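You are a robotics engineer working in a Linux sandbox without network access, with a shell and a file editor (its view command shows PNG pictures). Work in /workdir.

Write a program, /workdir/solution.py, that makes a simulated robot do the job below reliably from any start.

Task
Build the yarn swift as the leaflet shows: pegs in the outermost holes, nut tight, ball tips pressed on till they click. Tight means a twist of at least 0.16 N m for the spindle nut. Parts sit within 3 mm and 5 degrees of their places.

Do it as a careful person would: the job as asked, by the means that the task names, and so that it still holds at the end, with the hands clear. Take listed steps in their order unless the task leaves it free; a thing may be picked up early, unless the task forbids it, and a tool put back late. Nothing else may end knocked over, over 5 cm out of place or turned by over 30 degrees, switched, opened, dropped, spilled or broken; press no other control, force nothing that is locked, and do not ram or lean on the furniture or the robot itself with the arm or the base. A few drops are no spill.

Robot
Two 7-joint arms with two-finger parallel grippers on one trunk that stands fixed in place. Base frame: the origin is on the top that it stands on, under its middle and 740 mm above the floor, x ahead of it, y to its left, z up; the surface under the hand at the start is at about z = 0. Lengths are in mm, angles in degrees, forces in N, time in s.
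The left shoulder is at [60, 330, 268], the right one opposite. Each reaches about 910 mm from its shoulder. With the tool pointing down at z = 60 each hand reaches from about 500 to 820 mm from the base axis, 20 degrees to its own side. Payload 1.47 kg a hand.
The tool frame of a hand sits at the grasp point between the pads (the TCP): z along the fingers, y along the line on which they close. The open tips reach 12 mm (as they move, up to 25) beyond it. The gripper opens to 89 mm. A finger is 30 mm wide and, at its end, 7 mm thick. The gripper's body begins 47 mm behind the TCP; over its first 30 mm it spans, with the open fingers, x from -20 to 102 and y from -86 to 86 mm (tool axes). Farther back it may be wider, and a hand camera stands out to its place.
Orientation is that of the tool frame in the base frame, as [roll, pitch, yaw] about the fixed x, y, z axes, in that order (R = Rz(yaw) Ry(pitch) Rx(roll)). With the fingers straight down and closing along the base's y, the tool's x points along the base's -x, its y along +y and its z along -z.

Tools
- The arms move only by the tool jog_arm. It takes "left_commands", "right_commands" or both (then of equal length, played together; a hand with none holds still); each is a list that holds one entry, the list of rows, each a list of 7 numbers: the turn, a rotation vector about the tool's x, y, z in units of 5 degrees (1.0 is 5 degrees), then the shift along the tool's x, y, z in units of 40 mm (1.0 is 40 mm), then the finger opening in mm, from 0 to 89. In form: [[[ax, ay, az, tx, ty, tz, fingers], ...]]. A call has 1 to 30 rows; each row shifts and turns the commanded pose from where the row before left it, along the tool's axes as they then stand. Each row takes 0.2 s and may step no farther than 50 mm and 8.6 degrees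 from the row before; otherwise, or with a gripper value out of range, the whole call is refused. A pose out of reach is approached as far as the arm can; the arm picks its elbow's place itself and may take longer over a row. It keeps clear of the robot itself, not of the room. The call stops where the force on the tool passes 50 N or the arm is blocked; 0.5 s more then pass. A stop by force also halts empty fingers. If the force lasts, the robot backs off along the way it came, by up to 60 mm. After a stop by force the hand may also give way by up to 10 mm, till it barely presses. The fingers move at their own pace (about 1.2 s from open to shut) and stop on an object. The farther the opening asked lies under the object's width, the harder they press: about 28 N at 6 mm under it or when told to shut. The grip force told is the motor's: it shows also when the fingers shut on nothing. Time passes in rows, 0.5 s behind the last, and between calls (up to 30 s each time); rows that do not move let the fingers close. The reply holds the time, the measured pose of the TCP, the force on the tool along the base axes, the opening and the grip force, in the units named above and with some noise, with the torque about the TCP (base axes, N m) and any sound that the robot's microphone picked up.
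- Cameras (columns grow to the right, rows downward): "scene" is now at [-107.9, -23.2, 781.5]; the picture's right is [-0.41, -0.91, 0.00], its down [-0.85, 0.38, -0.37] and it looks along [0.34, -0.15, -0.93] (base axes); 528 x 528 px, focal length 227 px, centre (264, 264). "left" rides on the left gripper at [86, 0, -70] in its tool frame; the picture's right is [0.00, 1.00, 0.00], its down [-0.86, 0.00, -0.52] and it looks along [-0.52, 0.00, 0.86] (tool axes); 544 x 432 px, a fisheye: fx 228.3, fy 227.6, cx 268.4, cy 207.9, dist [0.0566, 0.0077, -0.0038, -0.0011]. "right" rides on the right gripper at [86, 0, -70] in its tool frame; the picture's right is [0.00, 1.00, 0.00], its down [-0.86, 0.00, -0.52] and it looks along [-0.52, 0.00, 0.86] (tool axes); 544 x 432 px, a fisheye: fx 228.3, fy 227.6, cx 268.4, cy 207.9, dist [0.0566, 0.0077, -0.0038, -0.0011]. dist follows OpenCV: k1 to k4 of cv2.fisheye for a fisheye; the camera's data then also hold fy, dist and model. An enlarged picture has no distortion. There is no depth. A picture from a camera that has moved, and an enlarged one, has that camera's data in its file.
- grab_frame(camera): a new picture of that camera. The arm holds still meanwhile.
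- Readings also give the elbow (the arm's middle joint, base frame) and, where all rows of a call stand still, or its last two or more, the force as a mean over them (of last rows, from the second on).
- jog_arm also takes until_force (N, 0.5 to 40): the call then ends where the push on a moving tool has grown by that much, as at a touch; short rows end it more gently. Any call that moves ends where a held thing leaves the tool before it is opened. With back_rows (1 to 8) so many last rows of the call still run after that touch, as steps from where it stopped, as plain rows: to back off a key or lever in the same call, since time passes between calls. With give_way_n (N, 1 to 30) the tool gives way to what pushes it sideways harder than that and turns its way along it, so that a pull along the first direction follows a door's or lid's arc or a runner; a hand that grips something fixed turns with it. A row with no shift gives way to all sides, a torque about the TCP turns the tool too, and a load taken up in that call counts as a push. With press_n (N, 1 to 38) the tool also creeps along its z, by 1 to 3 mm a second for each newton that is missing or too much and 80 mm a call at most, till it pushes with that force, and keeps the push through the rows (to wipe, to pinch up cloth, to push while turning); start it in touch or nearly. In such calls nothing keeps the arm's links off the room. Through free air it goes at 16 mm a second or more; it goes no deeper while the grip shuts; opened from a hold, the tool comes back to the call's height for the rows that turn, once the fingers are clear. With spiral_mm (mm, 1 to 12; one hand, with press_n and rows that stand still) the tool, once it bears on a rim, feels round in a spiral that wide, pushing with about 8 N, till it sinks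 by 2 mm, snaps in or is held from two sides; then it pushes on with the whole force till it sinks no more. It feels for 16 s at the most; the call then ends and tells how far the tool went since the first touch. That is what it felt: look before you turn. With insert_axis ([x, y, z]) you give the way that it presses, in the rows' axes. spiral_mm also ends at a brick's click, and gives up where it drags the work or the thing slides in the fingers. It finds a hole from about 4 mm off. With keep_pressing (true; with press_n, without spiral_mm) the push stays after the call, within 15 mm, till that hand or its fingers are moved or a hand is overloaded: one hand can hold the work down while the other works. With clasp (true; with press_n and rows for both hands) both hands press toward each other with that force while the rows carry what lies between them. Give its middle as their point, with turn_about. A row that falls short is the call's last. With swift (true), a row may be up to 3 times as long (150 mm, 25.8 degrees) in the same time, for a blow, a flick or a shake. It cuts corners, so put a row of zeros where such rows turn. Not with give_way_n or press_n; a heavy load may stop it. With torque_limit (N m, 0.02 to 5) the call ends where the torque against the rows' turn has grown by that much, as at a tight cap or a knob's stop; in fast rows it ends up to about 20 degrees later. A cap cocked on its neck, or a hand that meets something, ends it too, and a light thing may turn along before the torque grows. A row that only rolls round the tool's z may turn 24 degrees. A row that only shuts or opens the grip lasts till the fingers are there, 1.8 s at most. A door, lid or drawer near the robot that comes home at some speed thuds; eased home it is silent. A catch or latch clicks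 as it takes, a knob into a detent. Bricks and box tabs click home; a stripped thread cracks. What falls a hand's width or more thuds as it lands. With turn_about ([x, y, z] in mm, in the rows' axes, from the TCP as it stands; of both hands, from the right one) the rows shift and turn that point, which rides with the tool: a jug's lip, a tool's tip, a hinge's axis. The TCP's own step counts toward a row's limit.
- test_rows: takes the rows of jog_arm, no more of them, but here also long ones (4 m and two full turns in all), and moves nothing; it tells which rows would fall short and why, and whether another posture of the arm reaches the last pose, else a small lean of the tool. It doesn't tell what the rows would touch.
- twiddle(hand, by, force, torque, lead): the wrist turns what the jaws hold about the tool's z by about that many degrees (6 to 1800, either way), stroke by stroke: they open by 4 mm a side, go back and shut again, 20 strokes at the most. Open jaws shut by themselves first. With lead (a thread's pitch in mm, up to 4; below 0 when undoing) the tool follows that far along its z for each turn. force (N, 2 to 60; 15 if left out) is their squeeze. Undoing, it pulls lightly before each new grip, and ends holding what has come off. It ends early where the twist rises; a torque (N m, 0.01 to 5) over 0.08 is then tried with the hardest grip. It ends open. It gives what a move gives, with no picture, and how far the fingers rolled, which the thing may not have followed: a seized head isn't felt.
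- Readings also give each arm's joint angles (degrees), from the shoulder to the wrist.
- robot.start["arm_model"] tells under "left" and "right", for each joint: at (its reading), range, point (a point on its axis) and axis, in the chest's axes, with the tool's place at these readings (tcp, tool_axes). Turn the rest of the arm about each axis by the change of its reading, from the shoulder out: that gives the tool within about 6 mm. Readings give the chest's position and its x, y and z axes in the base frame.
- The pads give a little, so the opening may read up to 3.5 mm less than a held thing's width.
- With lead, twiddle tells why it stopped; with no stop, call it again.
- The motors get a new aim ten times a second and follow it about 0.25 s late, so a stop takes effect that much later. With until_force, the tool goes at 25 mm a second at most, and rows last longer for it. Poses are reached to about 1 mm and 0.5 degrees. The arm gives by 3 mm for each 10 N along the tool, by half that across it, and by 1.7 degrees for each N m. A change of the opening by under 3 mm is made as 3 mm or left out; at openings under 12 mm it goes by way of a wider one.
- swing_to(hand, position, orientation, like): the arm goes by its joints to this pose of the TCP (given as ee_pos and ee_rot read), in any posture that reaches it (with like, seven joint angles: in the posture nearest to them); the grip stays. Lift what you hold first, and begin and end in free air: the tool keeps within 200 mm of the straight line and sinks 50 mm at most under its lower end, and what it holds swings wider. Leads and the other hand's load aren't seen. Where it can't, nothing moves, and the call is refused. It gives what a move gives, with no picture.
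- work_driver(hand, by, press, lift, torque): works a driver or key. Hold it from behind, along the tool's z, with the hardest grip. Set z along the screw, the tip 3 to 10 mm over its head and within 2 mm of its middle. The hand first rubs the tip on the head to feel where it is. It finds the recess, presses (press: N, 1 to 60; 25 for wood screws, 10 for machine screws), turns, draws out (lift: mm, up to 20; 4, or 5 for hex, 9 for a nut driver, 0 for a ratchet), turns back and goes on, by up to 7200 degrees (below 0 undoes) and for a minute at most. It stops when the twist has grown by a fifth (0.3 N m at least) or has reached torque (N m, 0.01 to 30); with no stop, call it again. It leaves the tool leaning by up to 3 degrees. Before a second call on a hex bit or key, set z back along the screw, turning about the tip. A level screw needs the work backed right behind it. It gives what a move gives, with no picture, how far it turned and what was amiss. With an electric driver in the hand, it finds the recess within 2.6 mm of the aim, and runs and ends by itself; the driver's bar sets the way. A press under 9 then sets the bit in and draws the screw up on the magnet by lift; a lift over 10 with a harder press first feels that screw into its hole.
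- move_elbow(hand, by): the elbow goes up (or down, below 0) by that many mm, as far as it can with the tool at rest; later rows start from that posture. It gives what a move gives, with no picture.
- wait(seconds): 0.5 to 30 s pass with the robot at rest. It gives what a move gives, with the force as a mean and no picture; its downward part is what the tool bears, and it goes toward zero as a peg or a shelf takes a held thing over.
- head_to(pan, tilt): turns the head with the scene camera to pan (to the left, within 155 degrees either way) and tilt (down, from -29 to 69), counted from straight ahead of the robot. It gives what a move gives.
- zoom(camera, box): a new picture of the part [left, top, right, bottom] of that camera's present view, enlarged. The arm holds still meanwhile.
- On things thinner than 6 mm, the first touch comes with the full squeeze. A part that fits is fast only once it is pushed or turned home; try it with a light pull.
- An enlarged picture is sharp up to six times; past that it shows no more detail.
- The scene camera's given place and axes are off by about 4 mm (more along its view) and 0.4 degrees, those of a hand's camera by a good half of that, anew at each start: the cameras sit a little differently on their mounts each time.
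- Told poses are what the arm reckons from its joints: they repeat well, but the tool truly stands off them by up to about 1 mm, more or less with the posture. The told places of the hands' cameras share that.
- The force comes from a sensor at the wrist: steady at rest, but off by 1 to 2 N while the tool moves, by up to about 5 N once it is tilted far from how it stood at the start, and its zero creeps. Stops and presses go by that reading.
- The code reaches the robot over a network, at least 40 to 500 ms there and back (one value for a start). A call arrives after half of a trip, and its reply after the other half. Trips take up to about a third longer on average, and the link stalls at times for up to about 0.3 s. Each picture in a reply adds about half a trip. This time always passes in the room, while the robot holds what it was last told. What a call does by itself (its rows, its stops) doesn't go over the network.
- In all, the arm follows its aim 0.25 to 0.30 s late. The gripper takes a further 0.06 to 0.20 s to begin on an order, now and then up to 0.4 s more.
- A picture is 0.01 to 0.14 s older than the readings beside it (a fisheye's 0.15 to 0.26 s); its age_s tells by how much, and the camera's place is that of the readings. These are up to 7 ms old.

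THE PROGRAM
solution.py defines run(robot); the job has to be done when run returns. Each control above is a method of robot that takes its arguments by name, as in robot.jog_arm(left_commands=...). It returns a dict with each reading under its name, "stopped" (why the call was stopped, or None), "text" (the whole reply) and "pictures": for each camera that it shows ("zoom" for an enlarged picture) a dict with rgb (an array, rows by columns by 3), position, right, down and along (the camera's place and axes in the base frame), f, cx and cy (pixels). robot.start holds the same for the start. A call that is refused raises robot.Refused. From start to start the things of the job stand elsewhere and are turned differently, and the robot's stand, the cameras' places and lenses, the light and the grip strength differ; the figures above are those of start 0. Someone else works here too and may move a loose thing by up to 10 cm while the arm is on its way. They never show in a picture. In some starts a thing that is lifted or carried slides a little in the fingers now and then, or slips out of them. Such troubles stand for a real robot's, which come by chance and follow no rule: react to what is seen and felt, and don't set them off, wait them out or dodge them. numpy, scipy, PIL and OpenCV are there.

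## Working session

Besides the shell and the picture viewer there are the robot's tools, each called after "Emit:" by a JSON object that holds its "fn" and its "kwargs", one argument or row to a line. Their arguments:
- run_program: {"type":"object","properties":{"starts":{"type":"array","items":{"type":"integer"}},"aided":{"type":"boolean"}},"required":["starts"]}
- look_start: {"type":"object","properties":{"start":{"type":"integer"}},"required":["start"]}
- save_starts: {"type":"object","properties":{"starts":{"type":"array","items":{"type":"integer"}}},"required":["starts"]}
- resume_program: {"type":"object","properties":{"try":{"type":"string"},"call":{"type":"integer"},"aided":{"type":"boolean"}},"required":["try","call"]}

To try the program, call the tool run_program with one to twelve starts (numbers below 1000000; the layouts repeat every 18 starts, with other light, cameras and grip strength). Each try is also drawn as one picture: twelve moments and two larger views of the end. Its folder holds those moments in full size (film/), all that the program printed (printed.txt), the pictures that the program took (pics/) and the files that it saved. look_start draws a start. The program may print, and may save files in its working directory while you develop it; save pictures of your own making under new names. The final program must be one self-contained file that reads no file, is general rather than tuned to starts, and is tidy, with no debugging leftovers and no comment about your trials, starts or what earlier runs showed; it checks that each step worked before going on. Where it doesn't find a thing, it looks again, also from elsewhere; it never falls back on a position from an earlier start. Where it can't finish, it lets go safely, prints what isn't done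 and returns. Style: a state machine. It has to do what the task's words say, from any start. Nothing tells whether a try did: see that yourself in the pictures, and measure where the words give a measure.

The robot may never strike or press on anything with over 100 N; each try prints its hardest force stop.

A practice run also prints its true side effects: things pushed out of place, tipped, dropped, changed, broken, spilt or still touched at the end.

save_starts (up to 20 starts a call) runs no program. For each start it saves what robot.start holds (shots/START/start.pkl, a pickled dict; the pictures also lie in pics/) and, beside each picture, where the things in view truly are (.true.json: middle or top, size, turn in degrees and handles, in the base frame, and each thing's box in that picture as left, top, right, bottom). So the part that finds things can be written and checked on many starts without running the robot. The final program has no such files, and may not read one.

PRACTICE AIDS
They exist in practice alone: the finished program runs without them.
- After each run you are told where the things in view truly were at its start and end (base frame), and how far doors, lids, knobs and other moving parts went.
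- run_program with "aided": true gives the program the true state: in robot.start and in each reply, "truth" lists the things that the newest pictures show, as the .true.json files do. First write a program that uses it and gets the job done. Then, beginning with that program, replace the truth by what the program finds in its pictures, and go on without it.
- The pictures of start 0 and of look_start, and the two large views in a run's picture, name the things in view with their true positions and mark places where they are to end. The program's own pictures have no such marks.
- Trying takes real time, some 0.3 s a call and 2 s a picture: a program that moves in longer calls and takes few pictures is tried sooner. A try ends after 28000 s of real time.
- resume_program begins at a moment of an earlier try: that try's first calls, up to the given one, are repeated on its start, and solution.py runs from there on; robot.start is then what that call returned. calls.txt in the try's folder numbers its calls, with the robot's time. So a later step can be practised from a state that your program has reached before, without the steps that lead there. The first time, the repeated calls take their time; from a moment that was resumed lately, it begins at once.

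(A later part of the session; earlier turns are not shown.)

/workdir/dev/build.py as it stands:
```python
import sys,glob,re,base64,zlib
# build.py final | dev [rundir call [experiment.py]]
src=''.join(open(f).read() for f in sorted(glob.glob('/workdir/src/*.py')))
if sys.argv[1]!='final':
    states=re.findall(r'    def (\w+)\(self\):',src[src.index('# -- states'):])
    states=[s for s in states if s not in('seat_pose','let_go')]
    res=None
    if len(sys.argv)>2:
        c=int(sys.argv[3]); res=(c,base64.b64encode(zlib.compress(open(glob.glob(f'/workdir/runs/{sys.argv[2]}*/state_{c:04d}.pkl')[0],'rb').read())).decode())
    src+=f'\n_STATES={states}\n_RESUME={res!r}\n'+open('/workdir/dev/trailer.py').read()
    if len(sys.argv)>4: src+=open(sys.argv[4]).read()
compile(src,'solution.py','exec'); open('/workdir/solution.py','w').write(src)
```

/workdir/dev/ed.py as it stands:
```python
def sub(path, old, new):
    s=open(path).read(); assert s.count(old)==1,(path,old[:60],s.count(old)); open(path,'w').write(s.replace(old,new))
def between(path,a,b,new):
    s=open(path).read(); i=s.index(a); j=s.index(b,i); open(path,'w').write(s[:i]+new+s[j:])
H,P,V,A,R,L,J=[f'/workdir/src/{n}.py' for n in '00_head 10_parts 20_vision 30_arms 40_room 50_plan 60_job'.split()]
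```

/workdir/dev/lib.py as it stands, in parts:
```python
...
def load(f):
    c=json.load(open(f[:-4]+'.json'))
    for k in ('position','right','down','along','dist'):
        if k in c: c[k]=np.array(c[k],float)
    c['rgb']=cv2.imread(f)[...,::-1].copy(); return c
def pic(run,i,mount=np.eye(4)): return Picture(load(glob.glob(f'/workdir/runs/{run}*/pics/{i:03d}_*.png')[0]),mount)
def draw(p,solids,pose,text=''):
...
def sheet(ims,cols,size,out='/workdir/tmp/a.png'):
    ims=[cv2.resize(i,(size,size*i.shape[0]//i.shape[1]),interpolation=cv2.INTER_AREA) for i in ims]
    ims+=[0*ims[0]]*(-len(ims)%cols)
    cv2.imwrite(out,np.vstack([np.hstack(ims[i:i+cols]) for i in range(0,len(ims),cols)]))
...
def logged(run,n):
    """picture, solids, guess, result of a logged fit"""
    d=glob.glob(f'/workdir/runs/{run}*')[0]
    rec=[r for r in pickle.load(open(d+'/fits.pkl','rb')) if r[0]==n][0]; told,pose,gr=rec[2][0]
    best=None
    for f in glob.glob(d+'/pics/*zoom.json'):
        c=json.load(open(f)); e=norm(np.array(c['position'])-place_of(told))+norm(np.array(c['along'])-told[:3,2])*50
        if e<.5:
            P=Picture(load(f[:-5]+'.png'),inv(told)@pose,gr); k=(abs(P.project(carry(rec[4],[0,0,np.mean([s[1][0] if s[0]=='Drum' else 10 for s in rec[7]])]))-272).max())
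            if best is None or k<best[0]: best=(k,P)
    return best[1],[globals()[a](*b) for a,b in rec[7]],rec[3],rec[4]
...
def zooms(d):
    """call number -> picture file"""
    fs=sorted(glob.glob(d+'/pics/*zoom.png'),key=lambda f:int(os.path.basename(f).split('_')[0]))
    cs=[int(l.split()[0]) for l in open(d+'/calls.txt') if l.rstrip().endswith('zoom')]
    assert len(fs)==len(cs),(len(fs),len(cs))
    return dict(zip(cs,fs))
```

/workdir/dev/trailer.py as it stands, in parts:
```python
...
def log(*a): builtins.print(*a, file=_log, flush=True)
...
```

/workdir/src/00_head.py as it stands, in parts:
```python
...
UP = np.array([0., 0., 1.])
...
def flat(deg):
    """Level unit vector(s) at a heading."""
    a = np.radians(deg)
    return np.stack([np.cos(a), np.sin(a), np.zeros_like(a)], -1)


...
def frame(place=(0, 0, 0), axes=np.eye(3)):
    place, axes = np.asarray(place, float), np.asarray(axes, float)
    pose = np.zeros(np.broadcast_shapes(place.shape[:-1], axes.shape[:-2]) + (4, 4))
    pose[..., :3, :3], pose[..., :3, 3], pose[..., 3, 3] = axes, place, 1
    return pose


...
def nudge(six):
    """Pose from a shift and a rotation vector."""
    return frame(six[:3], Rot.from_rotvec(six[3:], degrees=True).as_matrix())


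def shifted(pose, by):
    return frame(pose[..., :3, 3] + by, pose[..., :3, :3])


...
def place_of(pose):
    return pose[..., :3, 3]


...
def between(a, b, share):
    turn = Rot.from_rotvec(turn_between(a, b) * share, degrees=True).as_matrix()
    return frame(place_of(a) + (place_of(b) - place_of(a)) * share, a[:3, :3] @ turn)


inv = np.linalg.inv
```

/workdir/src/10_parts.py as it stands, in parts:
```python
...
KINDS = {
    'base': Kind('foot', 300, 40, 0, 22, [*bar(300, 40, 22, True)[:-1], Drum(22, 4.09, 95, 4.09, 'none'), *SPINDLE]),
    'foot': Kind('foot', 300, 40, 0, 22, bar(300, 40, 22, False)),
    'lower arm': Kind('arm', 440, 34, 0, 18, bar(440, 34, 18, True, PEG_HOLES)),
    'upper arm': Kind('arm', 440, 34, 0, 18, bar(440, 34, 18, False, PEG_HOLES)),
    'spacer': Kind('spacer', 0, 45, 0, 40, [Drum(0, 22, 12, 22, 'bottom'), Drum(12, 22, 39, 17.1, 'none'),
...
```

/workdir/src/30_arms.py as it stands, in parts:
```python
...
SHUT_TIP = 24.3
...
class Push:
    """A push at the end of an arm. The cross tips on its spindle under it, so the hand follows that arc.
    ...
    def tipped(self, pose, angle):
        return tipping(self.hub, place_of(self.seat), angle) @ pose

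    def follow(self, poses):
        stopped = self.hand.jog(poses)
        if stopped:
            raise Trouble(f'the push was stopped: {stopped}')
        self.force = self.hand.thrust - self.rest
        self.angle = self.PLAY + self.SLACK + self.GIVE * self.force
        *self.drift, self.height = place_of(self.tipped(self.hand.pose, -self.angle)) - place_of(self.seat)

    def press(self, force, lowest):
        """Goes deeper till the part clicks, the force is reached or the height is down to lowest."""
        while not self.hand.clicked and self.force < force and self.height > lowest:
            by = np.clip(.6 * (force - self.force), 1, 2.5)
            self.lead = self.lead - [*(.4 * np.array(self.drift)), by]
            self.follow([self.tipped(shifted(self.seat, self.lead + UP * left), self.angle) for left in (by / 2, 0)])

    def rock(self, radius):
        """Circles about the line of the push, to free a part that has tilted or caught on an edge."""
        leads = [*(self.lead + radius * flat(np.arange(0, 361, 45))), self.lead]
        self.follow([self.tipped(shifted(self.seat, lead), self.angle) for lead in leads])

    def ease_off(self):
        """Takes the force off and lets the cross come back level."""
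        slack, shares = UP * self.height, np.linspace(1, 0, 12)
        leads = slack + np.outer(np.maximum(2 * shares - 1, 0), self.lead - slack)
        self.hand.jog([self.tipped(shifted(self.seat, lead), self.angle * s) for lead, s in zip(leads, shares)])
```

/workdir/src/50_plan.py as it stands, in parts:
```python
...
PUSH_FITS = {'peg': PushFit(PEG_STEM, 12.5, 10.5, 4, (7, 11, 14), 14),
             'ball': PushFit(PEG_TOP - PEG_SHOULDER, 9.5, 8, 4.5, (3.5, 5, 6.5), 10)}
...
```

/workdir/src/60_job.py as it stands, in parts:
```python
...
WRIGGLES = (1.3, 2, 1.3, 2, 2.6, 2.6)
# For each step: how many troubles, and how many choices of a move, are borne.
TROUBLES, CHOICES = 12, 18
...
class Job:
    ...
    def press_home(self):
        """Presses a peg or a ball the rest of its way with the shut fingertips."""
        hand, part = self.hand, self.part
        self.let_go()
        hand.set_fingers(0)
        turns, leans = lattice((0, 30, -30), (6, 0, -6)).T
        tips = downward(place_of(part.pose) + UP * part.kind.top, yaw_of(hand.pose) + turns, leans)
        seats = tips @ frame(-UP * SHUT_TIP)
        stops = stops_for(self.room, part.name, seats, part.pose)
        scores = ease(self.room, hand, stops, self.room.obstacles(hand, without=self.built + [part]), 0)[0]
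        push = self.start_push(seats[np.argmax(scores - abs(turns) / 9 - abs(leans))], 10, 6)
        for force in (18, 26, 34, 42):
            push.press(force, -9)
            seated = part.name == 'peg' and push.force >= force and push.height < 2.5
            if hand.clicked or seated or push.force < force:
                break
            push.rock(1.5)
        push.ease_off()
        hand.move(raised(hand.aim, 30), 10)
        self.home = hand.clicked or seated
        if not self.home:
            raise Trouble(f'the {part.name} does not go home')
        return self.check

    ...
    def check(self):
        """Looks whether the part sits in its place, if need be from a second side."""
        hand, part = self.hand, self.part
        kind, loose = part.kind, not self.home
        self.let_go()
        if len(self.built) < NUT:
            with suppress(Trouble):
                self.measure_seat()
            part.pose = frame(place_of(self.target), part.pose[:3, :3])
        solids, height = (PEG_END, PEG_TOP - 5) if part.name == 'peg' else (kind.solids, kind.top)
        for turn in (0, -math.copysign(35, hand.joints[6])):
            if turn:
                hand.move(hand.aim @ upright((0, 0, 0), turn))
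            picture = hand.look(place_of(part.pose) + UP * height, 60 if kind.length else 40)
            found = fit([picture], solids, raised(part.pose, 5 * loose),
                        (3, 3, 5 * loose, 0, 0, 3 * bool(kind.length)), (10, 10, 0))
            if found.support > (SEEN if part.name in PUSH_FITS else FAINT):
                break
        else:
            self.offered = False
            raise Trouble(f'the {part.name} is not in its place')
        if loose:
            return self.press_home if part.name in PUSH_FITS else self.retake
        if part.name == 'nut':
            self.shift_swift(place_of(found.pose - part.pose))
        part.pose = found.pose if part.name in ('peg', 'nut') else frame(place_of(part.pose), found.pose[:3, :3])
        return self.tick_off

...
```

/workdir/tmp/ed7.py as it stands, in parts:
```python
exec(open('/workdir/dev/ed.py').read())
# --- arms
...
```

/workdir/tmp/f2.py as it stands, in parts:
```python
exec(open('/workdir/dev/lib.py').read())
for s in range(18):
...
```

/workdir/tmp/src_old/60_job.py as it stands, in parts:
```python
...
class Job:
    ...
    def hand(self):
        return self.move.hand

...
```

```bash
cd /workdir && cat > tmp/t.py <<'E'
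exec(open('/workdir/dev/lib.py').read())
ims=[]
for run,ids in (('042_start99',(96,97,98)),('042_start90',(152,153,154))):
    d='/workdir/runs/'+run; Z=zooms(d); recs={r[0]:r for r in pickle.load(open(d+'/fits.pkl','rb'))}
    for i in ids:
        im=cv2.imread(Z[recs[i][1]]); cv2.putText(im,f'{run[-2:]} {i}',(4,22),0,.7,(0,255,255),2); ims.append(im)
sheet(ims,3,420)
E
python3 tmp/t.py; awk '/STATE push_in call 577/,/STATE tick_off/' runs/042_start90/log.txt | cut -c1-150 | paste -sd' ' | sed 's/   \([0-9]* [0-9]*s\)/\n\1/g; s/jog_a r//g; s/  */ /g' | cut -c1-190
```

```text
STATE push_in call 577 built 13 ball
578 958s 2 [ 120.7 -127.4 223.7] [179.9 0. 92.2] F [ 0.8 0.1 -1. ] T [-3 12 1] w 25.9 27.1
579 959s 2 [ 120.6 -127.3 215.7] [179.9 0. 92.2] F [ 0.7 -0.1 -0.6] T [-1 11 1] w 25.9 26.6
580 961s 4 [ 120.5 -127.4 212.4] [180. 0. 92.2] F [ 0.7 -0.1 -0.5] T [ 0 11 0] w 25.9 27.2
581 963s 10 [ 112.1 -122.7 197.6] [176.1 2.2 92. ] F [ 1.1 -0.3 -0.1] T [ 0 10 1] w 25.9 26.9 push F 0.4 h 11.7 [ 1.6 -1.2] 
582 964s 2 [ 109.8 -121.3 194.6] [175.7 2.3 92. ] F [0.8 0.1 2. ] T [-1 13 0] w 25.9 27.2 push F 2.5 h 9.7 [-0.4 0.1] 
583 965s 2 [ 109.9 -119.9 192.7] [175.4 2.8 92.1] F [ 1. -0.1 3.4] T [ 0 17 0] w 25.9 26.7 push F 3.9 h 8.4 [-0.1 1.4] 
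584 968s 10 [ 110.2 -120.1 192.3] [175.4 2.8 92.1] F [ 0.3 -0.2 3.4] T [ 1 5 -1] w 25.9 26.5 push F 3.9 h 8.0 [0.2 1.2] rock
585 969s 2 [ 109.7 -120.4 192.1] [175.4 2.8 92.1] F [0.3 0. 3.5] T [-2 6 -1] w 25.9 26.9 push F 4.0 h 7.8 [-0.3 0.9] 
586 970s 2 [ 110.2 -120.7 191.4] [175.4 2.8 92.1] F [-0.1 0.4 4.3] T [-1 9 0] w 25.9 26.9 push F 4.8 h 7.4 [0.3 0.5] 
587 971s 2 [ 109.4 -120.6 190.5] [175.3 2.7 92.1] F [-0.1 0.2 5.2] T [ 0 6 -1] w 25.9 26.8 push F 5.7 h 6.9 [-0.4 0.5] 
588 972s 2 [ 109.8 -120.7 190. ] [175.4 2.7 92.1] F [-0.5 0.3 5.9] T [3 9 0] w 25.9 26.9 push F 6.4 h 6.6 [0.2 0.3] 
589 973s 2 [ 109.9 -120.7 188.7] [175.4 2.7 92.1] F [-0.1 0.6 6.3] T [-3 11 -1] w 25.9 26.7 push F 6.8 h 5.5 [0.2 0.4] 
590 974s 2 [ 110.2 -120.8 186.7] [175.3 2.6 92.1] F [0.4 0.3 6.1] T [1 9 0] w 25.9 27.1 push F 6.6 h 3.4 [0.3 0.4] 
591 977s 12 [ 121.3 -128.3 205.8] [-180. 0. 92.] F [ 0.2 -0.2 -0.5] T [ 7 10 2] w 25.2 27.3 fit 152 measure_load sup 0.78 n 58 at [ 121.1 -127.8 183.6] d [ 0. -0.4 3.1] [0. 0. 0.] STATE pres
593 979s 2 [ 121.3 -128.3 205.8] [179.9 0.1 92. ] F [ 0.7 -0.5 -0.3] T [ 5 10 1] w 40.0 0.1
594 980s 4 [ 121.1 -128.5 252.1] [179.9 0. 92. ] F [ 0.4 0.1 -0.3] T [-3 7 0] w 40.0 0.0
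595 982s 2 [ 121.1 -128.5 252. ] [179.9 0.1 92. ] F [ 0.3 0. -0.4] T [-3 5 0] w 0.0 21.1
596 982s 1 [ 120.6 -127.2 246.5] [179.9 0.1 92. ] F [ 0.4 -0.2 -0.6] T [2 6 0] w 0.0 20.4
597 983s 2 [ 120.6 -127.2 238.6] [179.9 0.1 92. ] F [ 0.3 0.1 -0.7] T [-4 5 0] w 0.0 21.2
598 984s 1 [ 120.5 -127.6 247.2] [179.9 0. 92. ] F [ 0.7 0. -0.6] T [-1 10 -1] w 0.0 21.1
599 985s 2 [ 120.5 -127.5 238.9] [179.9 0.1 92. ] F [ 0.8 -0.3 -0.4] T [ 4 13 0] w 0.0 21.4
600 986s 1 [ 120.4 -127.2 246.4] [179.9 0.1 92. ] F [ 0.7 -0.1 -0.5] T [-1 11 0] w 0.0 21.2
601 987s 2 [ 120.6 -127.2 238.5] [179.9 0.1 92. ] F [ 1.1 -0.2 -0.6] T [ 1 16 1] w 0.0 21.1
602 989s 7 [ 120.6 -127. 231.7] [179.9 0.1 92. ] F [ 0.5 0.1 -0.8] T [-3 7 -1] w 0.0 21.2
603 992s 10 [ 111.1 -122.2 216.7] [176.3 2.2 91.9] F [ 0.5 -0.2 0.1] T [ 4 10 0] w 0.0 20.6 push F 0.9 h 8.1 [ 2.9 -2.1] 
604 993s 2 [ 108.2 -119.1 212.6] [175.4 2.6 91.9] F [0.7 0. 2.7] T [-2 11 -1] w 0.0 21.0 push F 3.5 h 5.4 [0.3 0.8] 
605 994s 2 [ 108. -119.2 210.8] [175.4 2.4 91.9] F [0.1 0.3 5.5] T [-2 10 0] w 0.0 21.0 push F 6.3 h 4.6 [0.8 0.4] 
606 995s 2 [ 107.1 -118.3 209. ] [175. 2.8 92. ] F [0.8 0.1 7.7] T [ 0 15 1] w 0.0 21.2 push F 8.5 h 3.7 [0.3 1. ] 
607 996s 2 [ 106.9 -117.8 207.5] [175. 2.6 92. ] F [-0.6 0.4 10.4] T [0 4 0] w 0.0 21.3 push F 11.2 h 3.3 [0.7 1.2] 
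608 997s 2 [ 105.8 -117.6 205.8] [174.5 2.7 92.1] F [-0.3 0.5 14.2] T [-3 8 0] w 0.0 21.2 push F 15.0 h 3.1 [0.4 0.9] 
609 998s 2 [ 104.9 -116.7 204.4] [174.1 2.6 92.1] F [-0.8 0.7 17.2] T [-5 8 -1] w 0.0 20.5 push F 18.0 h 2.9 [0.2 1.4] 
610 1000s 10 [ 104.6 -116.3 203.7] [173.8 3. 91.7] F [-0.1 0.4 17.9] T [-2 15 -1] w 0.0 20.6 push F 18.7 h 2.5 [-0. 1.8] rock
611 1001s 2 [ 104.1 -116. 202.2] [173.8 2.9 91.8] F [-0.7 0.9 20.8] T [ 2 15 1] w 0.0 21.0 push F 21.6 h 2.2 [0.1 1.7] 
612 1002s 2 [ 104.1 -116.2 200.4] [173.5 2.9 91.9] F [-1.8 1.8 23.2] T [ 1 15 0] w 0.0 20.8 push F 24.0 h 1.3 [0.5 1.3] 
613 1003s 2 [ 103.2 -116.1 199.7] [173.2 2.9 92.1] F [-2.1 2. 24.3] T [-3 14 0] w 0.0 20.9 push F 25.1 h 1.1 [-0.2 1.3] 
614 1004s 2 [ 102.7 -116.3 198.3] [173.2 2.9 92.1] F [-2.3 2.1 25.4] T [-10 14 0] w 0.0 21.4 push F 26.2 h 0.2 [-0.5 1. ] 
615 1007s 10 [ 103.4 -116.5 198.1] [173.2 2.9 92.1] F [-2.1 1.6 25. ] T [-4 14 0] w 0.0 21.6 push F 25.8 h -0.3 [0. 0.9] rock
616 1008s 2 [ 103.2 -116.1 197.3] [173.2 2.7 92.1] F [-3.5 2. 27.3] T [-5 10 -1] w 0.0 21.5 push F 28.1 h -0.2 [0.3 1. ] 
617 1009s 2 [ 102.6 -115.6 195.1] [172.6 3. 91.8] F [-4.1 2.6 29.5] T [-6 12 -2] w 0.0 21.0 push F 30.3 h -1.4 [0. 1.3] 
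618 1010s 2 [ 101.9 -115.2 193.1] [172.6 2.9 91.8] F [-4.5 2.3 32.1] T [ 5 17 -1] w 0.0 20.5 push F 32.9 h -2.4 [-0.2 1.5] 
619 1011s 2 [ 101.6 -115.3 192.2] [172.5 2.9 91.9] F [-4.8 2.8 33. ] T [-2 14 -5] w 0.0 21.1 push F 33.8 h -2.9 [-0.4 1.3] 
620 1012s 2 [ 102. -115.7 191.7] [172.5 2.8 92. ] F [-5.6 3.5 34.7] T [-3 15 -2] w 0.0 21.2 push F 35.5 h -2.8 [0.3 0.7] 
621 1014s 10 [ 101.6 -115.1 190.8] [172. 3. 91.9] F [-5.3 3.5 35.2] T [-3 13 -6] w 0.0 21.1 push F 36.0 h -3.4 [-0.1 1.3] rock
622 1017s 12 [ 121.7 -127.3 222. ] [179.9 0.1 91.9] F [ 0.7 0.2 -0.2] T [-4 13 0] w 0.0 21.4
623 1019s 3 [ 121.8 -127.4 252.5] [179.9 0.1 91.9] F [ 0.8 -0.3 -0.9] T [ 3 11 -1] w 0.0 21.4 TROUBLE the ball does not go home PRINT the ball does not go home STATE recover call 623 built 1
624 1020s 2 [ 121.8 -127.3 252.4] [179.9 0.1 91.9] F [ 1. -0.3 -1. ] T [ 4 15 -1] w 41.2 0.2
625 1021s 2 [ 121.8 -127.5 262.5] [179.9 0.1 91.9] F [ 1. -0.2 -0.6] T [ 1 14 0] w 41.2 0.1
626 1022s 1 [ 121.6 -127.3 263.3] [179.9 0.1 91.9] F [ 0.7 0. -1. ] T [-3 10 0] w 41.2 0.0 STATE check call 626 built 13 ball
627 1023s 2 [ 121.6 -127.3 263.3] [179.9 0.1 91.9] F [ 0.9 0. -0.7] T [-3 12 0] w 41.2 0.1
628 1024s 1 [ 121.9 -126.9 252.3] [179.9 0.2 91.9] F [ 0.7 -0.2 -0.4] T [ 0 11 1] w 41.2 0.1 fit 153 check sup 0.84 n 64 at [ 125.5 -128.7 183. ] d [-2. -5.1 0.5] [0. 0. 0.] STATE press_home
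630 1025s 2 [ 121.8 -127. 252.3] [179.9 0.1 91.9] F [ 0.8 -0.1 -0.5] T [-2 14 0] w 41.2 0.1
631 1026s 1 [ 121.8 -126.8 251.2] [179.9 0.1 91.9] F [ 0.5 0. -0.5] T [-3 9 0] w 41.2 0.0
632 1028s 2 [ 121.8 -126.8 251.2] [179.9 0.1 91.9] F [ 0.6 -0.4 -0.5] T [3 9 0] w 0.0 14.5
633 1028s 1 [ 121.8 -126.9 246.8] [179.9 0.2 91.9] F [ 0.4 -0.4 -0.7] T [3 5 0] w 0.0 14.4
634 1029s 2 [ 121.9 -127.4 238.6] [179.9 0.1 91.9] F [ 0.9 -0.1 -0.9] T [ 0 14 0] w 0.0 14.8
635 1030s 1 [ 120.4 -127.1 247.4] [179.9 0.1 91.9] F [ 0.7 -0.1 -1. ] T [-2 10 -1] w 0.0 14.3
636 1031s 2 [ 120.5 -126.6 239.2] [179.9 0.1 91.9] F [ 0.9 -0.3 -0.9] T [ 3 12 -1] w 0.0 14.5
637 1032s 1 [ 120.3 -126.9 246.3] [179.9 0.1 91.9] F [ 0.5 0. -0.8] T [-2 7 -1] w 0.0 15.1
638 1033s 2 [ 120.5 -127.1 239. ] [179.9 0.1 91.9] F [ 0.8 -0.2 -0.6] T [ 1 12 0] w 0.0 14.6
639 1035s 7 [ 120.5 -127.2 231.3] [179.9 0.2 91.9] F [ 1.1 -0.2 -1. ] T [ 0 16 -1] w 0.0 15.1
640 1038s 10 [ 111.7 -121.5 216.8] [176.2 2.1 91.8] F [ 0.6 -0.6 -0.2] T [7 9 1] w 0.0 14.5 push F 0.8 h 8.2 [ 3.4 -1.4] 
641 1039s 2 [ 108.5 -119.6 212.4] [175.3 2.5 91.7] F [ 0.2 -0.3 1.8] T [ 5 8 -2] w 0.0 14.3 push F 2.8 h 4.8 [0.4 0.4] 
642 1040s 2 [ 107.7 -119.3 210.9] [175.3 2.5 91.8] F [ 0.1 -0.4 4.1] T [ 6 4 -1] w 0.0 14.5 push F 5.1 h 4.3 [0.1 0.4] 
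643 1041s 2 [ 107.5 -118.3 209.2] [174.9 2.9 91.8] F [-0.2 -0.1 7.3] T [ 1 5 -3] w 0.0 14.6 push F 8.3 h 3.8 [0.6 1. ] 
644 1042s 2 [ 107.2 -117.4 207.5] [174.8 2.6 91.9] F [-1.1 0.1 10.7] T [ 4 4 -2] w 0.0 13.7 push F 11.7 h 3.4 [1.1 1.5] 
645 1043s 2 [ 105.8 -117.3 205.9] [174.3 2.7 91.9] F [-1.1 0.5 14.4] T [0 1 0] w 0.0 14.5 push F 15.4 h 3.3 [0.5 1.1] 
646 1044s 2 [ 104.9 -116.7 204.5] [173.8 2.7 91.9] F [-1.9 0.6 16.8] T [-1 -3 -1] w 0.0 14.3 push F 17.8 h 3.0 [0.1 1.5] 
647 1045s 2 [ 104.3 -116.9 203.8] [173.8 2.6 92. ] F [-1.9 1. 18.2] T [-2 0 -1] w 0.0 14.3 push F 19.2 h 2.8 [-0.2 1.1] 
648 1047s 10 [ 104.7 -116.8 202.6] [173.4 3. 91.5] F [-1.9 0.8 18.8] T [ 0 -1 0] w 0.0 14.2 push F 19.8 h 1.8 [0.3 1.2] rock
649 1048s 2 [ 103.8 -116.3 201.5] [173.3 2.9 91.5] F [-2.5 0.9 21.2] T [ 0 -4 -2] w 0.0 15.4 push F 22.2 h 1.7 [-0.1 1.4] 
650 1049s 2 [ 103.5 -115.9 200.3] [172.9 2.9 91.6] F [-3. 1.2 24.3] T [ 2 -1 -3] w 0.0 14.7 push F 25.3 h 1.7 [0.3 1.4] 
651 1050s 2 [ 102.7 -115.9 198.8] [172.8 2.8 91.6] F [-3.1 1.9 25.7] T [-6 1 -4] w 0.0 14.8 push F 26.7 h 0.9 [-0.3 1.3] 
652 1053s 10 [ 103. -115.6 198.3] [172.8 2.8 91.6] F [-3.3 1.4 25.7] T [-2 -5 -4] w 0.0 14.5 push F 26.7 h 0.4 [-0.1 1.6] rock
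653 1054s 2 [ 103.2 -115.5 197.5] [172.5 3. 91.7] F [-4.1 2. 27.4] T [-5 -6 -6] w 0.0 14.7 push F 28.4 h 0.2 [0.4 1.5] 
654 1055s 2 [ 102.4 -115.6 195.9] [172.5 2.9 91.7] F [-4.6 2.3 30.3] T [ -5 -11 -8] w 0.0 14.5 push F 31.3 h -0.3 [0.2 1.1] 
655 1056s 2 [ 101.6 -115.4 193.8] [172.1 3. 91.9] F [-5.1 3. 31. ] T [-5 -6 -4] w 0.0 14.9 push F 32.0 h -2.0 [-0.7 1.4] 
656 1057s 2 [ 102.3 -116.2 192.6] [172.1 2.9 91.9] F [-5.5 2.8 31.7] T [-3 -5 -5] w 0.0 14.5 push F 32.7 h -3.0 [0. 0.6] 
657 1058s 2 [ 101.7 -115.9 191.7] [172.1 2.9 91.9] F [-5.7 3.1 32.9] T [-3 -5 -5] w 0.0 14.3 push F 33.9 h -3.4 [-0.4 0.7] 
658 1059s 2 [ 101.6 -116.9 188.5] [171.8 3.2 91.7] F [-5.6 2.6 29.9] T [-9 -1 1] w 0.0 14.6 heard: snap push F 30.9 h -7.7 [-1.6 0.4] 
659 1062s 12 [ 122.2 -126.5 218.8] [180. 0.1 91.7] F [-0.5 0.8 0.3] T [-4 10 -1] w 0.0 14.2
660 1063s 3 [ 122. -127.2 248.5] [179.9 0.1 91.7] F [ 0.5 -0.2 -0.8] T [ 1 6 -2] w 0.0 14.7 STATE check call 660 built 13 ball
661 1065s 2 [ 122. -127.2 248.5] [179.9 0.1 91.7] F [ 0.5 -0.2 -0.8] T [ 1 6 -2] w 40.0 0.0
662 1066s 1 [ 121.9 -127.2 251.1] [179.9 0.1 91.7] F [ 0.6 -0.3 -0.7] T [ 4 10 -2] w 40.0 0.1 fit 154 check sup 0.95 n 64 at [ 133.7 -131.7 177.5] d [ -5.2 -13.2 0. ] [0. 0. 0.] STATE tick_o
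```

View /workdir/tmp/a.png

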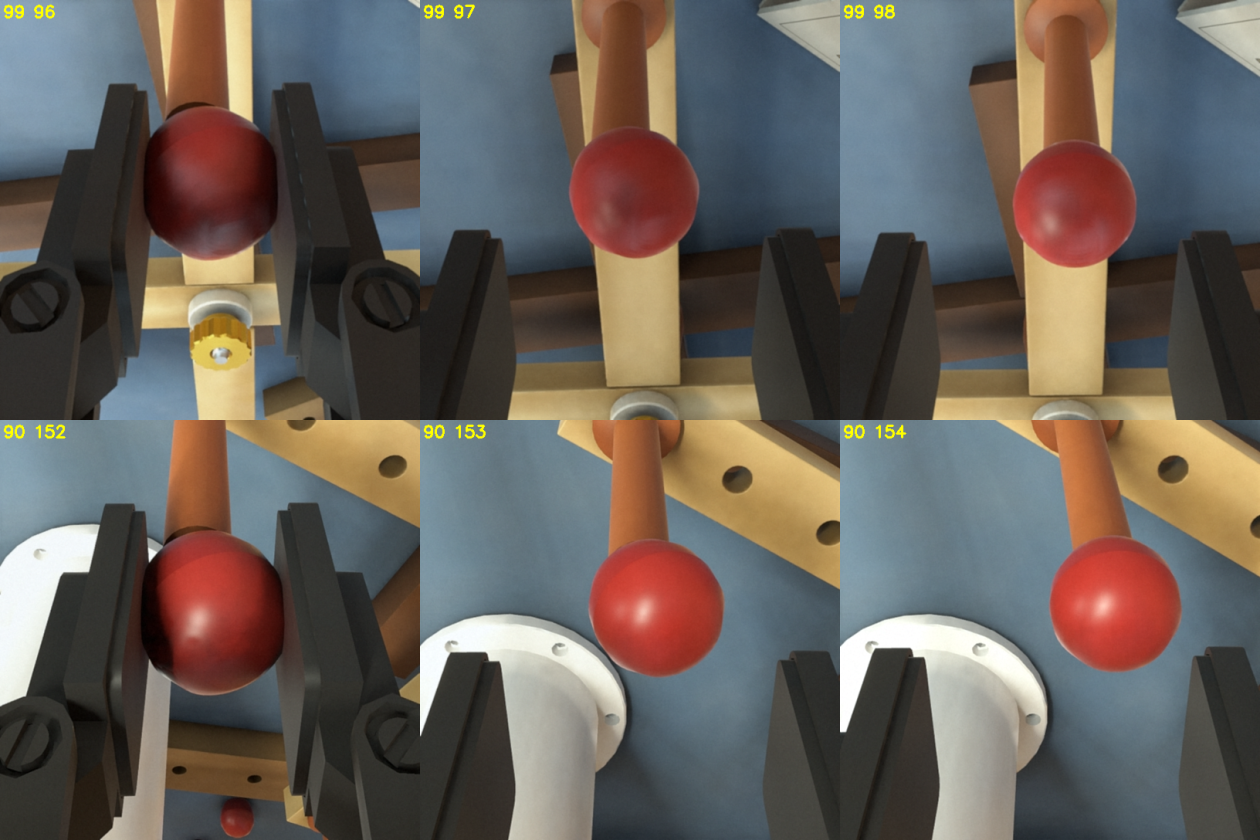

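```bash
cd /workdir && cat > tmp/e.py <<'E'
def experiment(job, name):
    def rock(self, radius):
        pivot = frame(UP * (SHUT_TIP + 14))
        here = self.tipped(shifted(self.seat, self.lead), self.angle)
        for a in (0, 90, 180, 270, 360, None):
            t = 0 * UP if a is None else 5 * flat(float(a))
            goal = here @ pivot @ nudge([0, 0, 0, *t]) @ inv(pivot)
            self.follow([between(self.hand.aim, goal, s) for s in (.33, .66, 1)])
            if self.hand.clicked: break
    Push.rock = rock
    job.press_home()()
E
python3 dev/build.py dev 042_start99 493 tmp/e.py; cat > dev/pl.sh <<'E'
cat /workdir/runs/$1*/log.txt | cut -c1-150 | paste -sd' ' | sed 's/   \([0-9]* [0-9]*s\)/\n\1/g; s/jog_a [lr]//g; s/  */ /g' | cut -c1-200 | grep "push F\|fit\|TROUBLE"
E
chmod +x dev/pl.sh
```

```text
(no output)
```

Emit:
{"fn": "resume_program", "kwargs": {
  "try": "042_start99",
  "call": 493
}}

```text
start 99: the program ran to its end; ended at 941 s after 38 calls; force stops 0; side effects: none; picture: runs/044_start99/film.png
truly, at the start (base frame, mm): 
truly, at the end (base frame, mm): swift base middle [295.0, 324.0, 58.0], turned -127.0 degrees; cross foot middle [295.0, 325.0, 11.0], turned 143.0 degrees; spacer column middle [295.0, 324.0, 42.0], turned -57.0 degrees; bearing ring middle [295.0, 324.0, 92.0], turned -18.0 degrees; swift arm middle [295.0, 324.0, 79.0], turned 44.0 degrees; swift arm middle [294.0, 323.0, 79.0], turned -46.0 degrees; yarn peg middle [155.0, 466.0, 130.0], turned 15.0 degrees; yarn peg middle [434.0, 181.0, 130.0], turned -60.0 degrees; yarn peg middle [437.0, 463.0, 130.0], turned -28.0 degrees; yarn peg middle [152.0, 184.0, 130.0], turned -120.0 degrees; spindle nut middle [295.0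, 324.0, 105.0], turned 57.0 degrees; ball tip middle [112.0, -87.0, 12.0], turned -6.0 degrees; ball tip middle [88.0, -35.0, 12.0], turned -6.0 degrees; ball tip middle [149.0, -41.0, 12.0], turned -6.0 degrees; ball tip middle [436.0, 462.0, 189.0], turned 114.0 degrees; leaflet middle [579.0, 211.0, 133.0], turned -81.0 degrees
```

```bash
cd /workdir && dev/pl.sh 044
```

```text
504 907s 10 [443.9 475.3 217.3] [180. 4.2 44.1] F [-0.2 -0.8 0.2] T [10 -4 -1] w 0.0 22.0 push F 0.3 h 8.5 [-1. -1.6] 
505 908s 2 [445.9 478.3 213.3] [179.6 4.8 44. ] F [-0.1 -0.4 3. ] T [ 8 -8 -2] w 0.0 22.2 push F 3.1 h 5.9 [0.6 1. ] 
506 910s 2 [446.3 478.3 211.4] [179.6 5. 44. ] F [ 0.1 -0.2 4.8] T [ 5 -6 -1] w 0.0 22.1 push F 4.9 h 4.6 [0.7 0.8] 
507 911s 2 [446.7 478.9 209.7] [179.5 5.2 44.1] F [0.6 0.2 6.9] T [ 6 -6 -1] w 0.0 22.0 push F 7.0 h 3.8 [0.8 1. ] 
508 912s 2 [447.7 478.6 208.5] [179.5 5. 44.1] F [0.6 0.4 9.9] T [10 -8 -1] w 0.0 21.7 push F 10.0 h 3.7 [1.2 0.2] 
509 913s 2 [448.1 479.4 206.9] [179.4 5.3 44.2] F [ 1.4 0.9 13.3] T [10 -4 -1] w 0.0 22.1 push F 13.4 h 3.5 [1. 0.3] 
510 914s 2 [449.1 479.9 205.5] [179.3 5.4 44.3] F [ 1.6 1.3 16.6] T [ 8 -4 -1] w 0.0 22.3 push F 16.7 h 3.4 [1.4 0.2] 
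511 915s 2 [449.5 480.8 204.8] [179.5 5.9 44. ] F [ 1.2 1. 17.4] T [ 9 -4 0] w 0.0 22.3 push F 17.5 h 3.1 [1.7 1. ] 
512 916s 2 [449.7 480.7 204. ] [179.5 5.8 44. ] F [ 1.4 1.1 18.6] T [ 14 -10 -1] w 0.0 21.8 push F 18.7 h 2.8 [1.7 0.7] 
513 918s 3 [451.8 478.7 203.1] [-175.6 5.9 43.9] F [ 1.8 1. 19.1] T [16 1 -3] w 0.0 22.7 push F 19.2 h 2.1 [ 3.8 -1.3] rock
514 919s 3 [447.6 478.2 204.1] [179.5 1.1 44. ] F [ 1.9 1.2 18.6] T [17 -5 -3] w 0.0 21.6 push F 18.7 h 2.5 [-0.4 -1.8] rock
515 920s 3 [447.1 483.1 203.2] [174.4 6. 44. ] F [ 1.4 0.8 18.8] T [ 9 -5 -2] w 0.0 21.9 push F 18.9 h 2.0 [-0.9 3.1] rock
516 922s 3 [451.3 482.9 202.7] [179.4 11.3 44. ] F [ 1.5 1. 18.5] T [13 -2 -4] w 0.0 22.1 push F 18.6 h 1.8 [3.4 3. ] rock
517 923s 3 [451.6 478.7 202.8] [-175.6 6.2 44.1] F [ 1.8 1. 18.6] T [17 3 -4] w 0.0 22.0 push F 18.7 h 1.6 [ 3.7 -1.2] rock
518 924s 3 [450. 480.7 203.1] [179.5 6.1 44.1] F [ 1.7 1. 18.3] T [11 1 -2] w 0.0 22.2 push F 18.4 h 1.8 [2.1 0.9] rock
519 925s 2 [449.3 480.7 202.6] [179.5 6. 44.1] F [ 2.3 1.4 20.2] T [12 -4 0] w 0.0 21.7 push F 20.3 h 1.9 [1.1 0.5] 
520 926s 2 [449.3 481.1 200.6] [179.4 5.9 44.1] F [ 2.5 2.3 22.1] T [12 -4 -3] w 0.0 21.1 push F 22.2 h 0.7 [0.9 0.7] 
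521 927s 2 [449.4 481. 199.2] [179.2 5.9 44.2] F [ 2.7 2.7 24.7] T [ 12 -10 -2] w 0.0 21.8 push F 24.8 h 0.2 [0.5 0.1] 
522 928s 2 [450.6 481.3 198.2] [179.2 6.3 44.1] F [ 2.8 2.3 26.1] T [14 -6 -4] w 0.0 21.5 push F 26.2 h -0.1 [1.5 0.2] 
523 930s 3 [452.7 479.3 197.4] [-175.9 6.3 44. ] F [ 3.3 2.6 26.8] T [18 -1 -3] w 0.0 22.0 push F 26.9 h -0.6 [ 3.6 -1.8] rock
524 931s 3 [448.3 479.2 198.4] [179.3 1.2 44.1] F [ 3.1 2.1 25.8] T [17 -4 -3] w 0.0 21.9 push F 25.9 h -0.4 [-0.7 -1.8] rock
525 932s 3 [448.1 484.6 197.2] [174.1 6.4 43.9] F [ 2.6 3. 26. ] T [ 2 -11 -2] w 0.0 22.1 push F 26.1 h -1.1 [-0.8 3.7] rock
526 934s 3 [451.2 484. 194.2] [179.4 11.6 44.2] F [ 1.9 3. 21.5] T [ 10 -11 -4] w 0.0 22.0 heard: snap push F 21.6 h -5.5 [3.4 4.3] rock
530 941s 1 [435.4 467.3 251.6] [-179.8 0. 43.8] F [ 0. -0.9 -0.3] T [13 -2 -1] w 39.9 0.1 fit 1 check sup 1.00 n 64 at [436.4 461.2 177.5] d [-3.3 -5. 0. ] [0. 0. 0.]
```

```bash
cd /workdir && sed -i 's/else 5 \* flat/else 9 * flat/' tmp/e.py && python3 dev/build.py dev 042_start99 493 tmp/e.py
```

```text
(no output)
```

Emit:
{"fn": "resume_program", "kwargs": {
  "try": "042_start99",
  "call": 493
}}

```text
start 99: the program ran to its end; ended at 922 s after 24 calls; force stops 0; side effects: sw ball3 is still touched; picture: runs/045_start99/film.png
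truly, at the start (base frame, mm): 
truly, at the end (base frame, mm): swift base middle [296.0, 326.0, 58.0], turned -127.0 degrees; cross foot middle [296.0, 326.0, 11.0], turned 143.0 degrees; spacer column middle [296.0, 326.0, 42.0], turned -57.0 degrees; bearing ring middle [297.0, 326.0, 93.0], turned -17.0 degrees; swift arm middle [297.0, 326.0, 80.0], turned 45.0 degrees; swift arm middle [297.0, 326.0, 80.0], turned -45.0 degrees; yarn peg middle [160.0, 470.0, 133.0], turned 16.0 degrees; yarn peg middle [443.0, 190.0, 128.0], turned -58.0 degrees; yarn peg middle [442.0, 470.0, 105.0], turned -29.0 degrees; yarn peg middle [163.0, 189.0, 157.0], turned -119.0 degrees; spindle nut middle [297.0, 326.0, 105.0], turned 57.0 degrees; ball tip middle [112.0, -87.0, 12.0], turned -6.0 degrees; ball tip middle [88.0, -35.0, 12.0], turned -6.0 degrees; ball tip middle [149.0, -41.0, 12.0], turned -6.0 degrees; ball tip middle [449.0, 475.0, 164.0], turned 113.0 degrees; leaflet middle [579.0, 211.0, 133.0], turned -81.0 degrees
self.call('jog_arm', **{f'{self.name}_commands': [np.array(rows).tolist()]}, **options)['stopped']
              ~~~~~~~~~^^^^^^^^^^^^^^^^^^^^^^^^^^^^^^^^^^^^^^^^^^^^^^^^^^^^^^^^^^^^^^^^^^^^^^^^^^^^^^
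  File "solution.py", line 752, in call
    raise Trouble(f'{control} was refused: {refusal}') from refusal
<run_path>.Trouble: jog_arm was refused: row 1 steps farther than a row can; nothing moved
```

```bash
cd /workdir && dev/pl.sh 045 | tail -n +8; grep "STATE press_home" runs/042_start90/log.txt
```

```text
511 915s 2 [449.7 480.8 204.5] [179.5 6. 44.3] F [ 1.3 1.1 17.5] T [12 -6 -2] w 0.0 22.1 push F 17.8 h 2.9 [1.9 1. ] 
512 916s 2 [449.2 480.4 204. ] [179.4 5.9 44.3] F [ 2.3 1.2 18.9] T [17 1 -3] w 0.0 22.2 push F 19.2 h 2.9 [1.1 0.3] 
513 918s 3 [453.4 475.7 203. ] [-171.6 5.9 44.3] F [ 1.7 1.5 19.8] T [15 -1 -5] w 0.0 21.8 push F 20.1 h 2.2 [ 5.2 -4.5] rock
514 919s 3 [444.9 476. 204.2] [179.5 -3. 44.1] F [ 1.9 1.3 18. ] T [20 -8 -4] w 0.0 22.2 push F 18.3 h 2.0 [-3. -3.9] rock
515 920s 3 [444.5 485.1 203.1] [170.5 6. 44. ] F [ 1.4 0.6 19. ] T [15 -9 -1] w 0.0 21.3 push F 19.3 h 2.0 [-3.5 5.1] rock
516 922s 3 [451.7 485. 199.3] [179.3 15.3 44.1] F [ 0.7 1.6 15.5] T [ 8 -10 -6] w 0.0 21.6 heard: snap push F 15.8 h -2.4 [4.7 6. ] rock 517 jog_arm REFUSED row 1 steps farther than a row can; nothing
STATE press_home call 295 built 8 peg
STATE press_home call 354 built 9 peg
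STATE press_home call 413 built 10 peg
STATE press_home call 467 built 11 peg
STATE press_home call 539 built 12 ball
STATE press_home call 592 built 13 ball
STATE press_home call 629 built 13 ball
STATE press_home call 698 built 14 ball
STATE press_home call 748 built 15 ball
```

```bash
cd /workdir && cat > tmp/t.py <<'E'
exec(open('/workdir/dev/ed.py').read())
sub(J,'''        for force in (18, 26, 34, 42):
            push.press(force, -9)''','''        for force, lean in PRESSES:
            push.press(force, -6)''')
sub(J,"            push.rock(1.5)\n","            push.roll(lean)\n")
sub(J,'''# For each step: how many''','''# The forces that press a part home, each with the lean that rolls it if it stays stuck.
PRESSES = ((18, 5), (22, 9), (27, 11), (34, 11))
# For each step: how many''')
sub(J,'''        if loose:
            return self.press_home if part.name in PUSH_FITS else self.retake
''','''        if loose and part.name in PUSH_FITS:
            part.pose = shifted(part.pose, place_of(found.pose - part.pose) * [1, 1, 0])
            return self.press_home
        if loose:
            return self.retake
''')
sub(A,'''    def ease_off(self):''','''    def roll(self, lean):
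        """Leans the shut fingertips all round about a ball's middle, which rights one that sits askew."""
        middle = frame(UP * (SHUT_TIP + KINDS['ball'].width / 2))
        turns = lean * np.r_[.5, np.ones(13), .5, 0][:, None] * flat(np.arange(16) * 30.)
        self.follow([self.hand.aim @ middle @ nudge([0, 0, 0, *turn]) @ inv(middle) for turn in turns])

    def ease_off(self):''')
sub(A,'to free a part that has tilted or caught on an edge','to free a held part that has caught on an edge')
E
python3 tmp/t.py; cat > tmp/e.py <<'E'
def experiment(job, name):
    job.press_home()()
E
python3 dev/build.py dev 042_start90 592 tmp/e.py
```

```text
(no output)
```

Emit:
{"fn": "resume_program", "kwargs": {
  "try": "042_start90",
  "call": 592
}}

```text
start 90: the program ran to its end; ended at 1023 s after 32 calls; force stops 0; side effects: none; picture: runs/046_start90/film.png
truly, at the start (base frame, mm): 
truly, at the end (base frame, mm): swift base middle [295.0, -225.0, 58.0], turned -23.0 degrees; cross foot middle [295.0, -225.0, 11.0], turned 67.0 degrees; spacer column middle [295.0, -225.0, 42.0], turned -60.0 degrees; bearing ring middle [296.0, -226.0, 92.0], turned -4.0 degrees; swift arm middle [296.0, -225.0, 79.0], turned -29.0 degrees; swift arm middle [297.0, -225.0, 79.0], turned 61.0 degrees; yarn peg middle [199.0, -400.0, 130.0], turned -30.0 degrees; yarn peg middle [394.0, -51.0, 130.0], turned 18.0 degrees; yarn peg middle [124.0, -128.0, 130.0], turned 35.0 degrees; yarn peg middle [470.0, -323.0, 130.0], turned -59.0 degrees; spindle nut middle [295.0, -225.0, 105.0], turned 130.0 degrees; ball tip middle [469.0, -322.0, 190.0], turned 147.0 degrees; ball tip middle [128.0, -624.0, 12.0], turned 16.0 degrees; ball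 tip middle [158.0, -557.0, 12.0], turned 13.0 degrees; ball tip middle [126.0, -129.0, 190.0], turned 115.0 degrees; peg block middle [139.0, -478.0, 11.0], turned -100.0 degrees
```

```bash
cd /workdir && dev/pl.sh 046 | tail -n +4; python3 dev/build.py dev 042_start99 493 tmp/e.py
```

```text
606 995s 2 [ 107.4 -118.3 209.5] [175.2 2.6 92. ] F [0.5 0.4 7.1] T [-5 12 -1] w 0.0 21.2 push F 8.0 h 4.0 [0.5 1.1] 
607 996s 2 [ 106.9 -118.1 207.8] [174.9 2.8 92.1] F [-0.4 0.4 9.9] T [ 0 10 0] w 0.0 21.1 push F 10.8 h 3.4 [0.6 0.9] 
608 997s 2 [ 106.1 -117.4 205.9] [174.4 2.8 92.1] F [-0.7 0.6 14. ] T [-5 6 -2] w 0.0 20.9 push F 14.9 h 3.1 [0.7 1.1] 
609 998s 2 [ 104.8 -116.6 204.7] [173.9 2.7 91.8] F [-0.7 0.9 17. ] T [-5 9 3] w 0.0 21.4 push F 17.9 h 3.2 [0.1 1.5] 
610 999s 2 [ 104.4 -116.8 203.5] [173.7 3. 91.9] F [-0.7 0.8 19.4] T [-3 17 -1] w 0.0 20.7 push F 20.3 h 2.9 [0.2 1. ] 
611 1003s 16 [ 104.2 -116.5 202.7] [173.9 2.8 91.9] F [-1. 1. 17.6] T [-7 15 -1] w 0.0 21.2 push F 18.5 h 1.5 [-0.6 1.7] 
612 1004s 2 [ 104.1 -117. 202.2] [173.9 2.7 92. ] F [-1.7 1.5 19.1] T [-7 11 -1] w 0.0 21.2 push F 20.0 h 1.5 [-0.3 1. ] 
613 1005s 2 [ 103.9 -116.9 201.4] [173.7 2.9 92.1] F [-2. 1.4 20.5] T [-2 14 -2] w 0.0 21.3 push F 21.4 h 1.3 [-0.2 0.9] 
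614 1006s 2 [ 103.7 -117.1 200.3] [173.7 2.8 92.1] F [-2. 1.8 22.4] T [-5 13 0] w 0.0 20.8 push F 23.3 h 0.9 [-0.1 0.5] 
615 1009s 16 [ 103.8 -117.3 200. ] [173.5 2.8 91.9] F [-1.9 1.4 21.5] T [ 5 13 1] w 0.0 21.0 push F 22.4 h 0.3 [-0.2 0.5] 
616 1010s 2 [ 104.6 -116.6 199.1] [173.2 2.7 92.1] F [-3.1 1.9 24.4] T [ 2 13 0] w 0.0 21.2 push F 25.3 h 0.4 [1.2 0.8] 
617 1012s 2 [ 102.6 -116. 197.7] [172.9 2.9 91.9] F [-2.5 1.9 25.7] T [ 3 11 2] w 0.0 21.2 push F 26.6 h -0.3 [-0.6 1.3] 
618 1012s 2 [ 102.6 -116.1 196.9] [172.9 2.9 91.8] F [-2.9 1.8 26.6] T [ 5 11 -1] w 0.0 20.5 push F 27.5 h -0.7 [-0.5 1.1] 
619 1016s 16 [ 103. -117.1 194.1] [172.7 3. 92.1] F [-3.4 2.3 24.1] T [-2 6 -5] w 0.0 20.5 heard: snap push F 25.0 h -4.5 [-1. 0.7] 
623 1023s 1 [ 120.8 -127.7 251.8] [-179.9 -0.1 92. ] F [ 1. -0.7 -1. ] T [ 7 15 0] w 40.0 0.0 fit 1 check sup 1.00 n 64 at [ 125.9 -129.4 177.5] d [-2.7 -5.5 0. ] [0. 0. 0.]
```

Emit:
{"fn": "resume_program", "kwargs": {
  "try": "042_start99",
  "call": 493
}}

```text
start 99: the program ran to its end; ended at 926 s after 23 calls; force stops 0; side effects: none; picture: runs/047_start99/film.png
truly, at the start (base frame, mm): 
truly, at the end (base frame, mm): swift base middle [296.0, 326.0, 58.0], turned -127.0 degrees; cross foot middle [296.0, 326.0, 11.0], turned 143.0 degrees; spacer column middle [296.0, 326.0, 42.0], turned -57.0 degrees; bearing ring middle [295.0, 325.0, 92.0], turned -17.0 degrees; swift arm middle [295.0, 325.0, 79.0], turned 44.0 degrees; swift arm middle [295.0, 325.0, 79.0], turned -45.0 degrees; yarn peg middle [155.0, 467.0, 130.0], turned 15.0 degrees; yarn peg middle [436.0, 183.0, 130.0], turned -59.0 degrees; yarn peg middle [438.0, 464.0, 130.0], turned -29.0 degrees; yarn peg middle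 [154.0, 185.0, 130.0], turned -120.0 degrees; spindle nut middle [296.0, 326.0, 105.0], turned 57.0 degrees; ball tip middle [112.0, -87.0, 12.0], turned -6.0 degrees; ball tip middle [88.0, -35.0, 12.0], turned -6.0 degrees; ball tip middle [149.0, -41.0, 12.0], turned -6.0 degrees; ball tip middle [437.0, 463.0, 189.0], turned 113.0 degrees; leaflet middle [579.0, 211.0, 133.0], turned -81.0 degrees
```

```bash
cd /workdir && dev/pl.sh 047 | tail -n +6
```

```text
507 911s 2 [447.9 479.1 206.9] [179.5 5.2 44.1] F [ 1.5 0.8 12.8] T [12 -2 -3] w 0.0 22.0 push F 12.8 h 3.2 [0.9 0.2] 
508 912s 2 [449.5 479.6 205.5] [179.3 5.4 44.2] F [ 1.6 0.7 15.5] T [16 -1 -2] w 0.0 21.7 push F 15.5 h 3.0 [2.1 0.2] 
509 913s 2 [449.6 480.6 204.5] [179.2 5.8 44.3] F [ 1.5 1. 17.9] T [14 -5 -1] w 0.0 21.5 push F 17.9 h 3.0 [1.7 0.7] 
510 914s 2 [449.4 480.7 203.3] [179.2 5.7 44.3] F [ 2. 1.3 19.7] T [15 -2 -2] w 0.0 22.3 push F 19.7 h 2.4 [1.3 0.6] 
511 918s 16 [448. 480.4 200.5] [179.2 6.2 44. ] F [ 1. 1. 14.7] T [ 8 -11 -3] w 0.0 21.8 heard: snap push F 14.7 h -2.3 [1.1 1.6] 
515 925s 1 [435.9 467.2 251.6] [-179.9 0.2 44.2] F [-0.1 -1.1 0. ] T [15 -3 -2] w 39.9 0.1 fit 1 check sup 1.00 n 64 at [437.2 462.2 177.5] d [-2.1 -4.9 0. ] [0. 0. 0.]
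```

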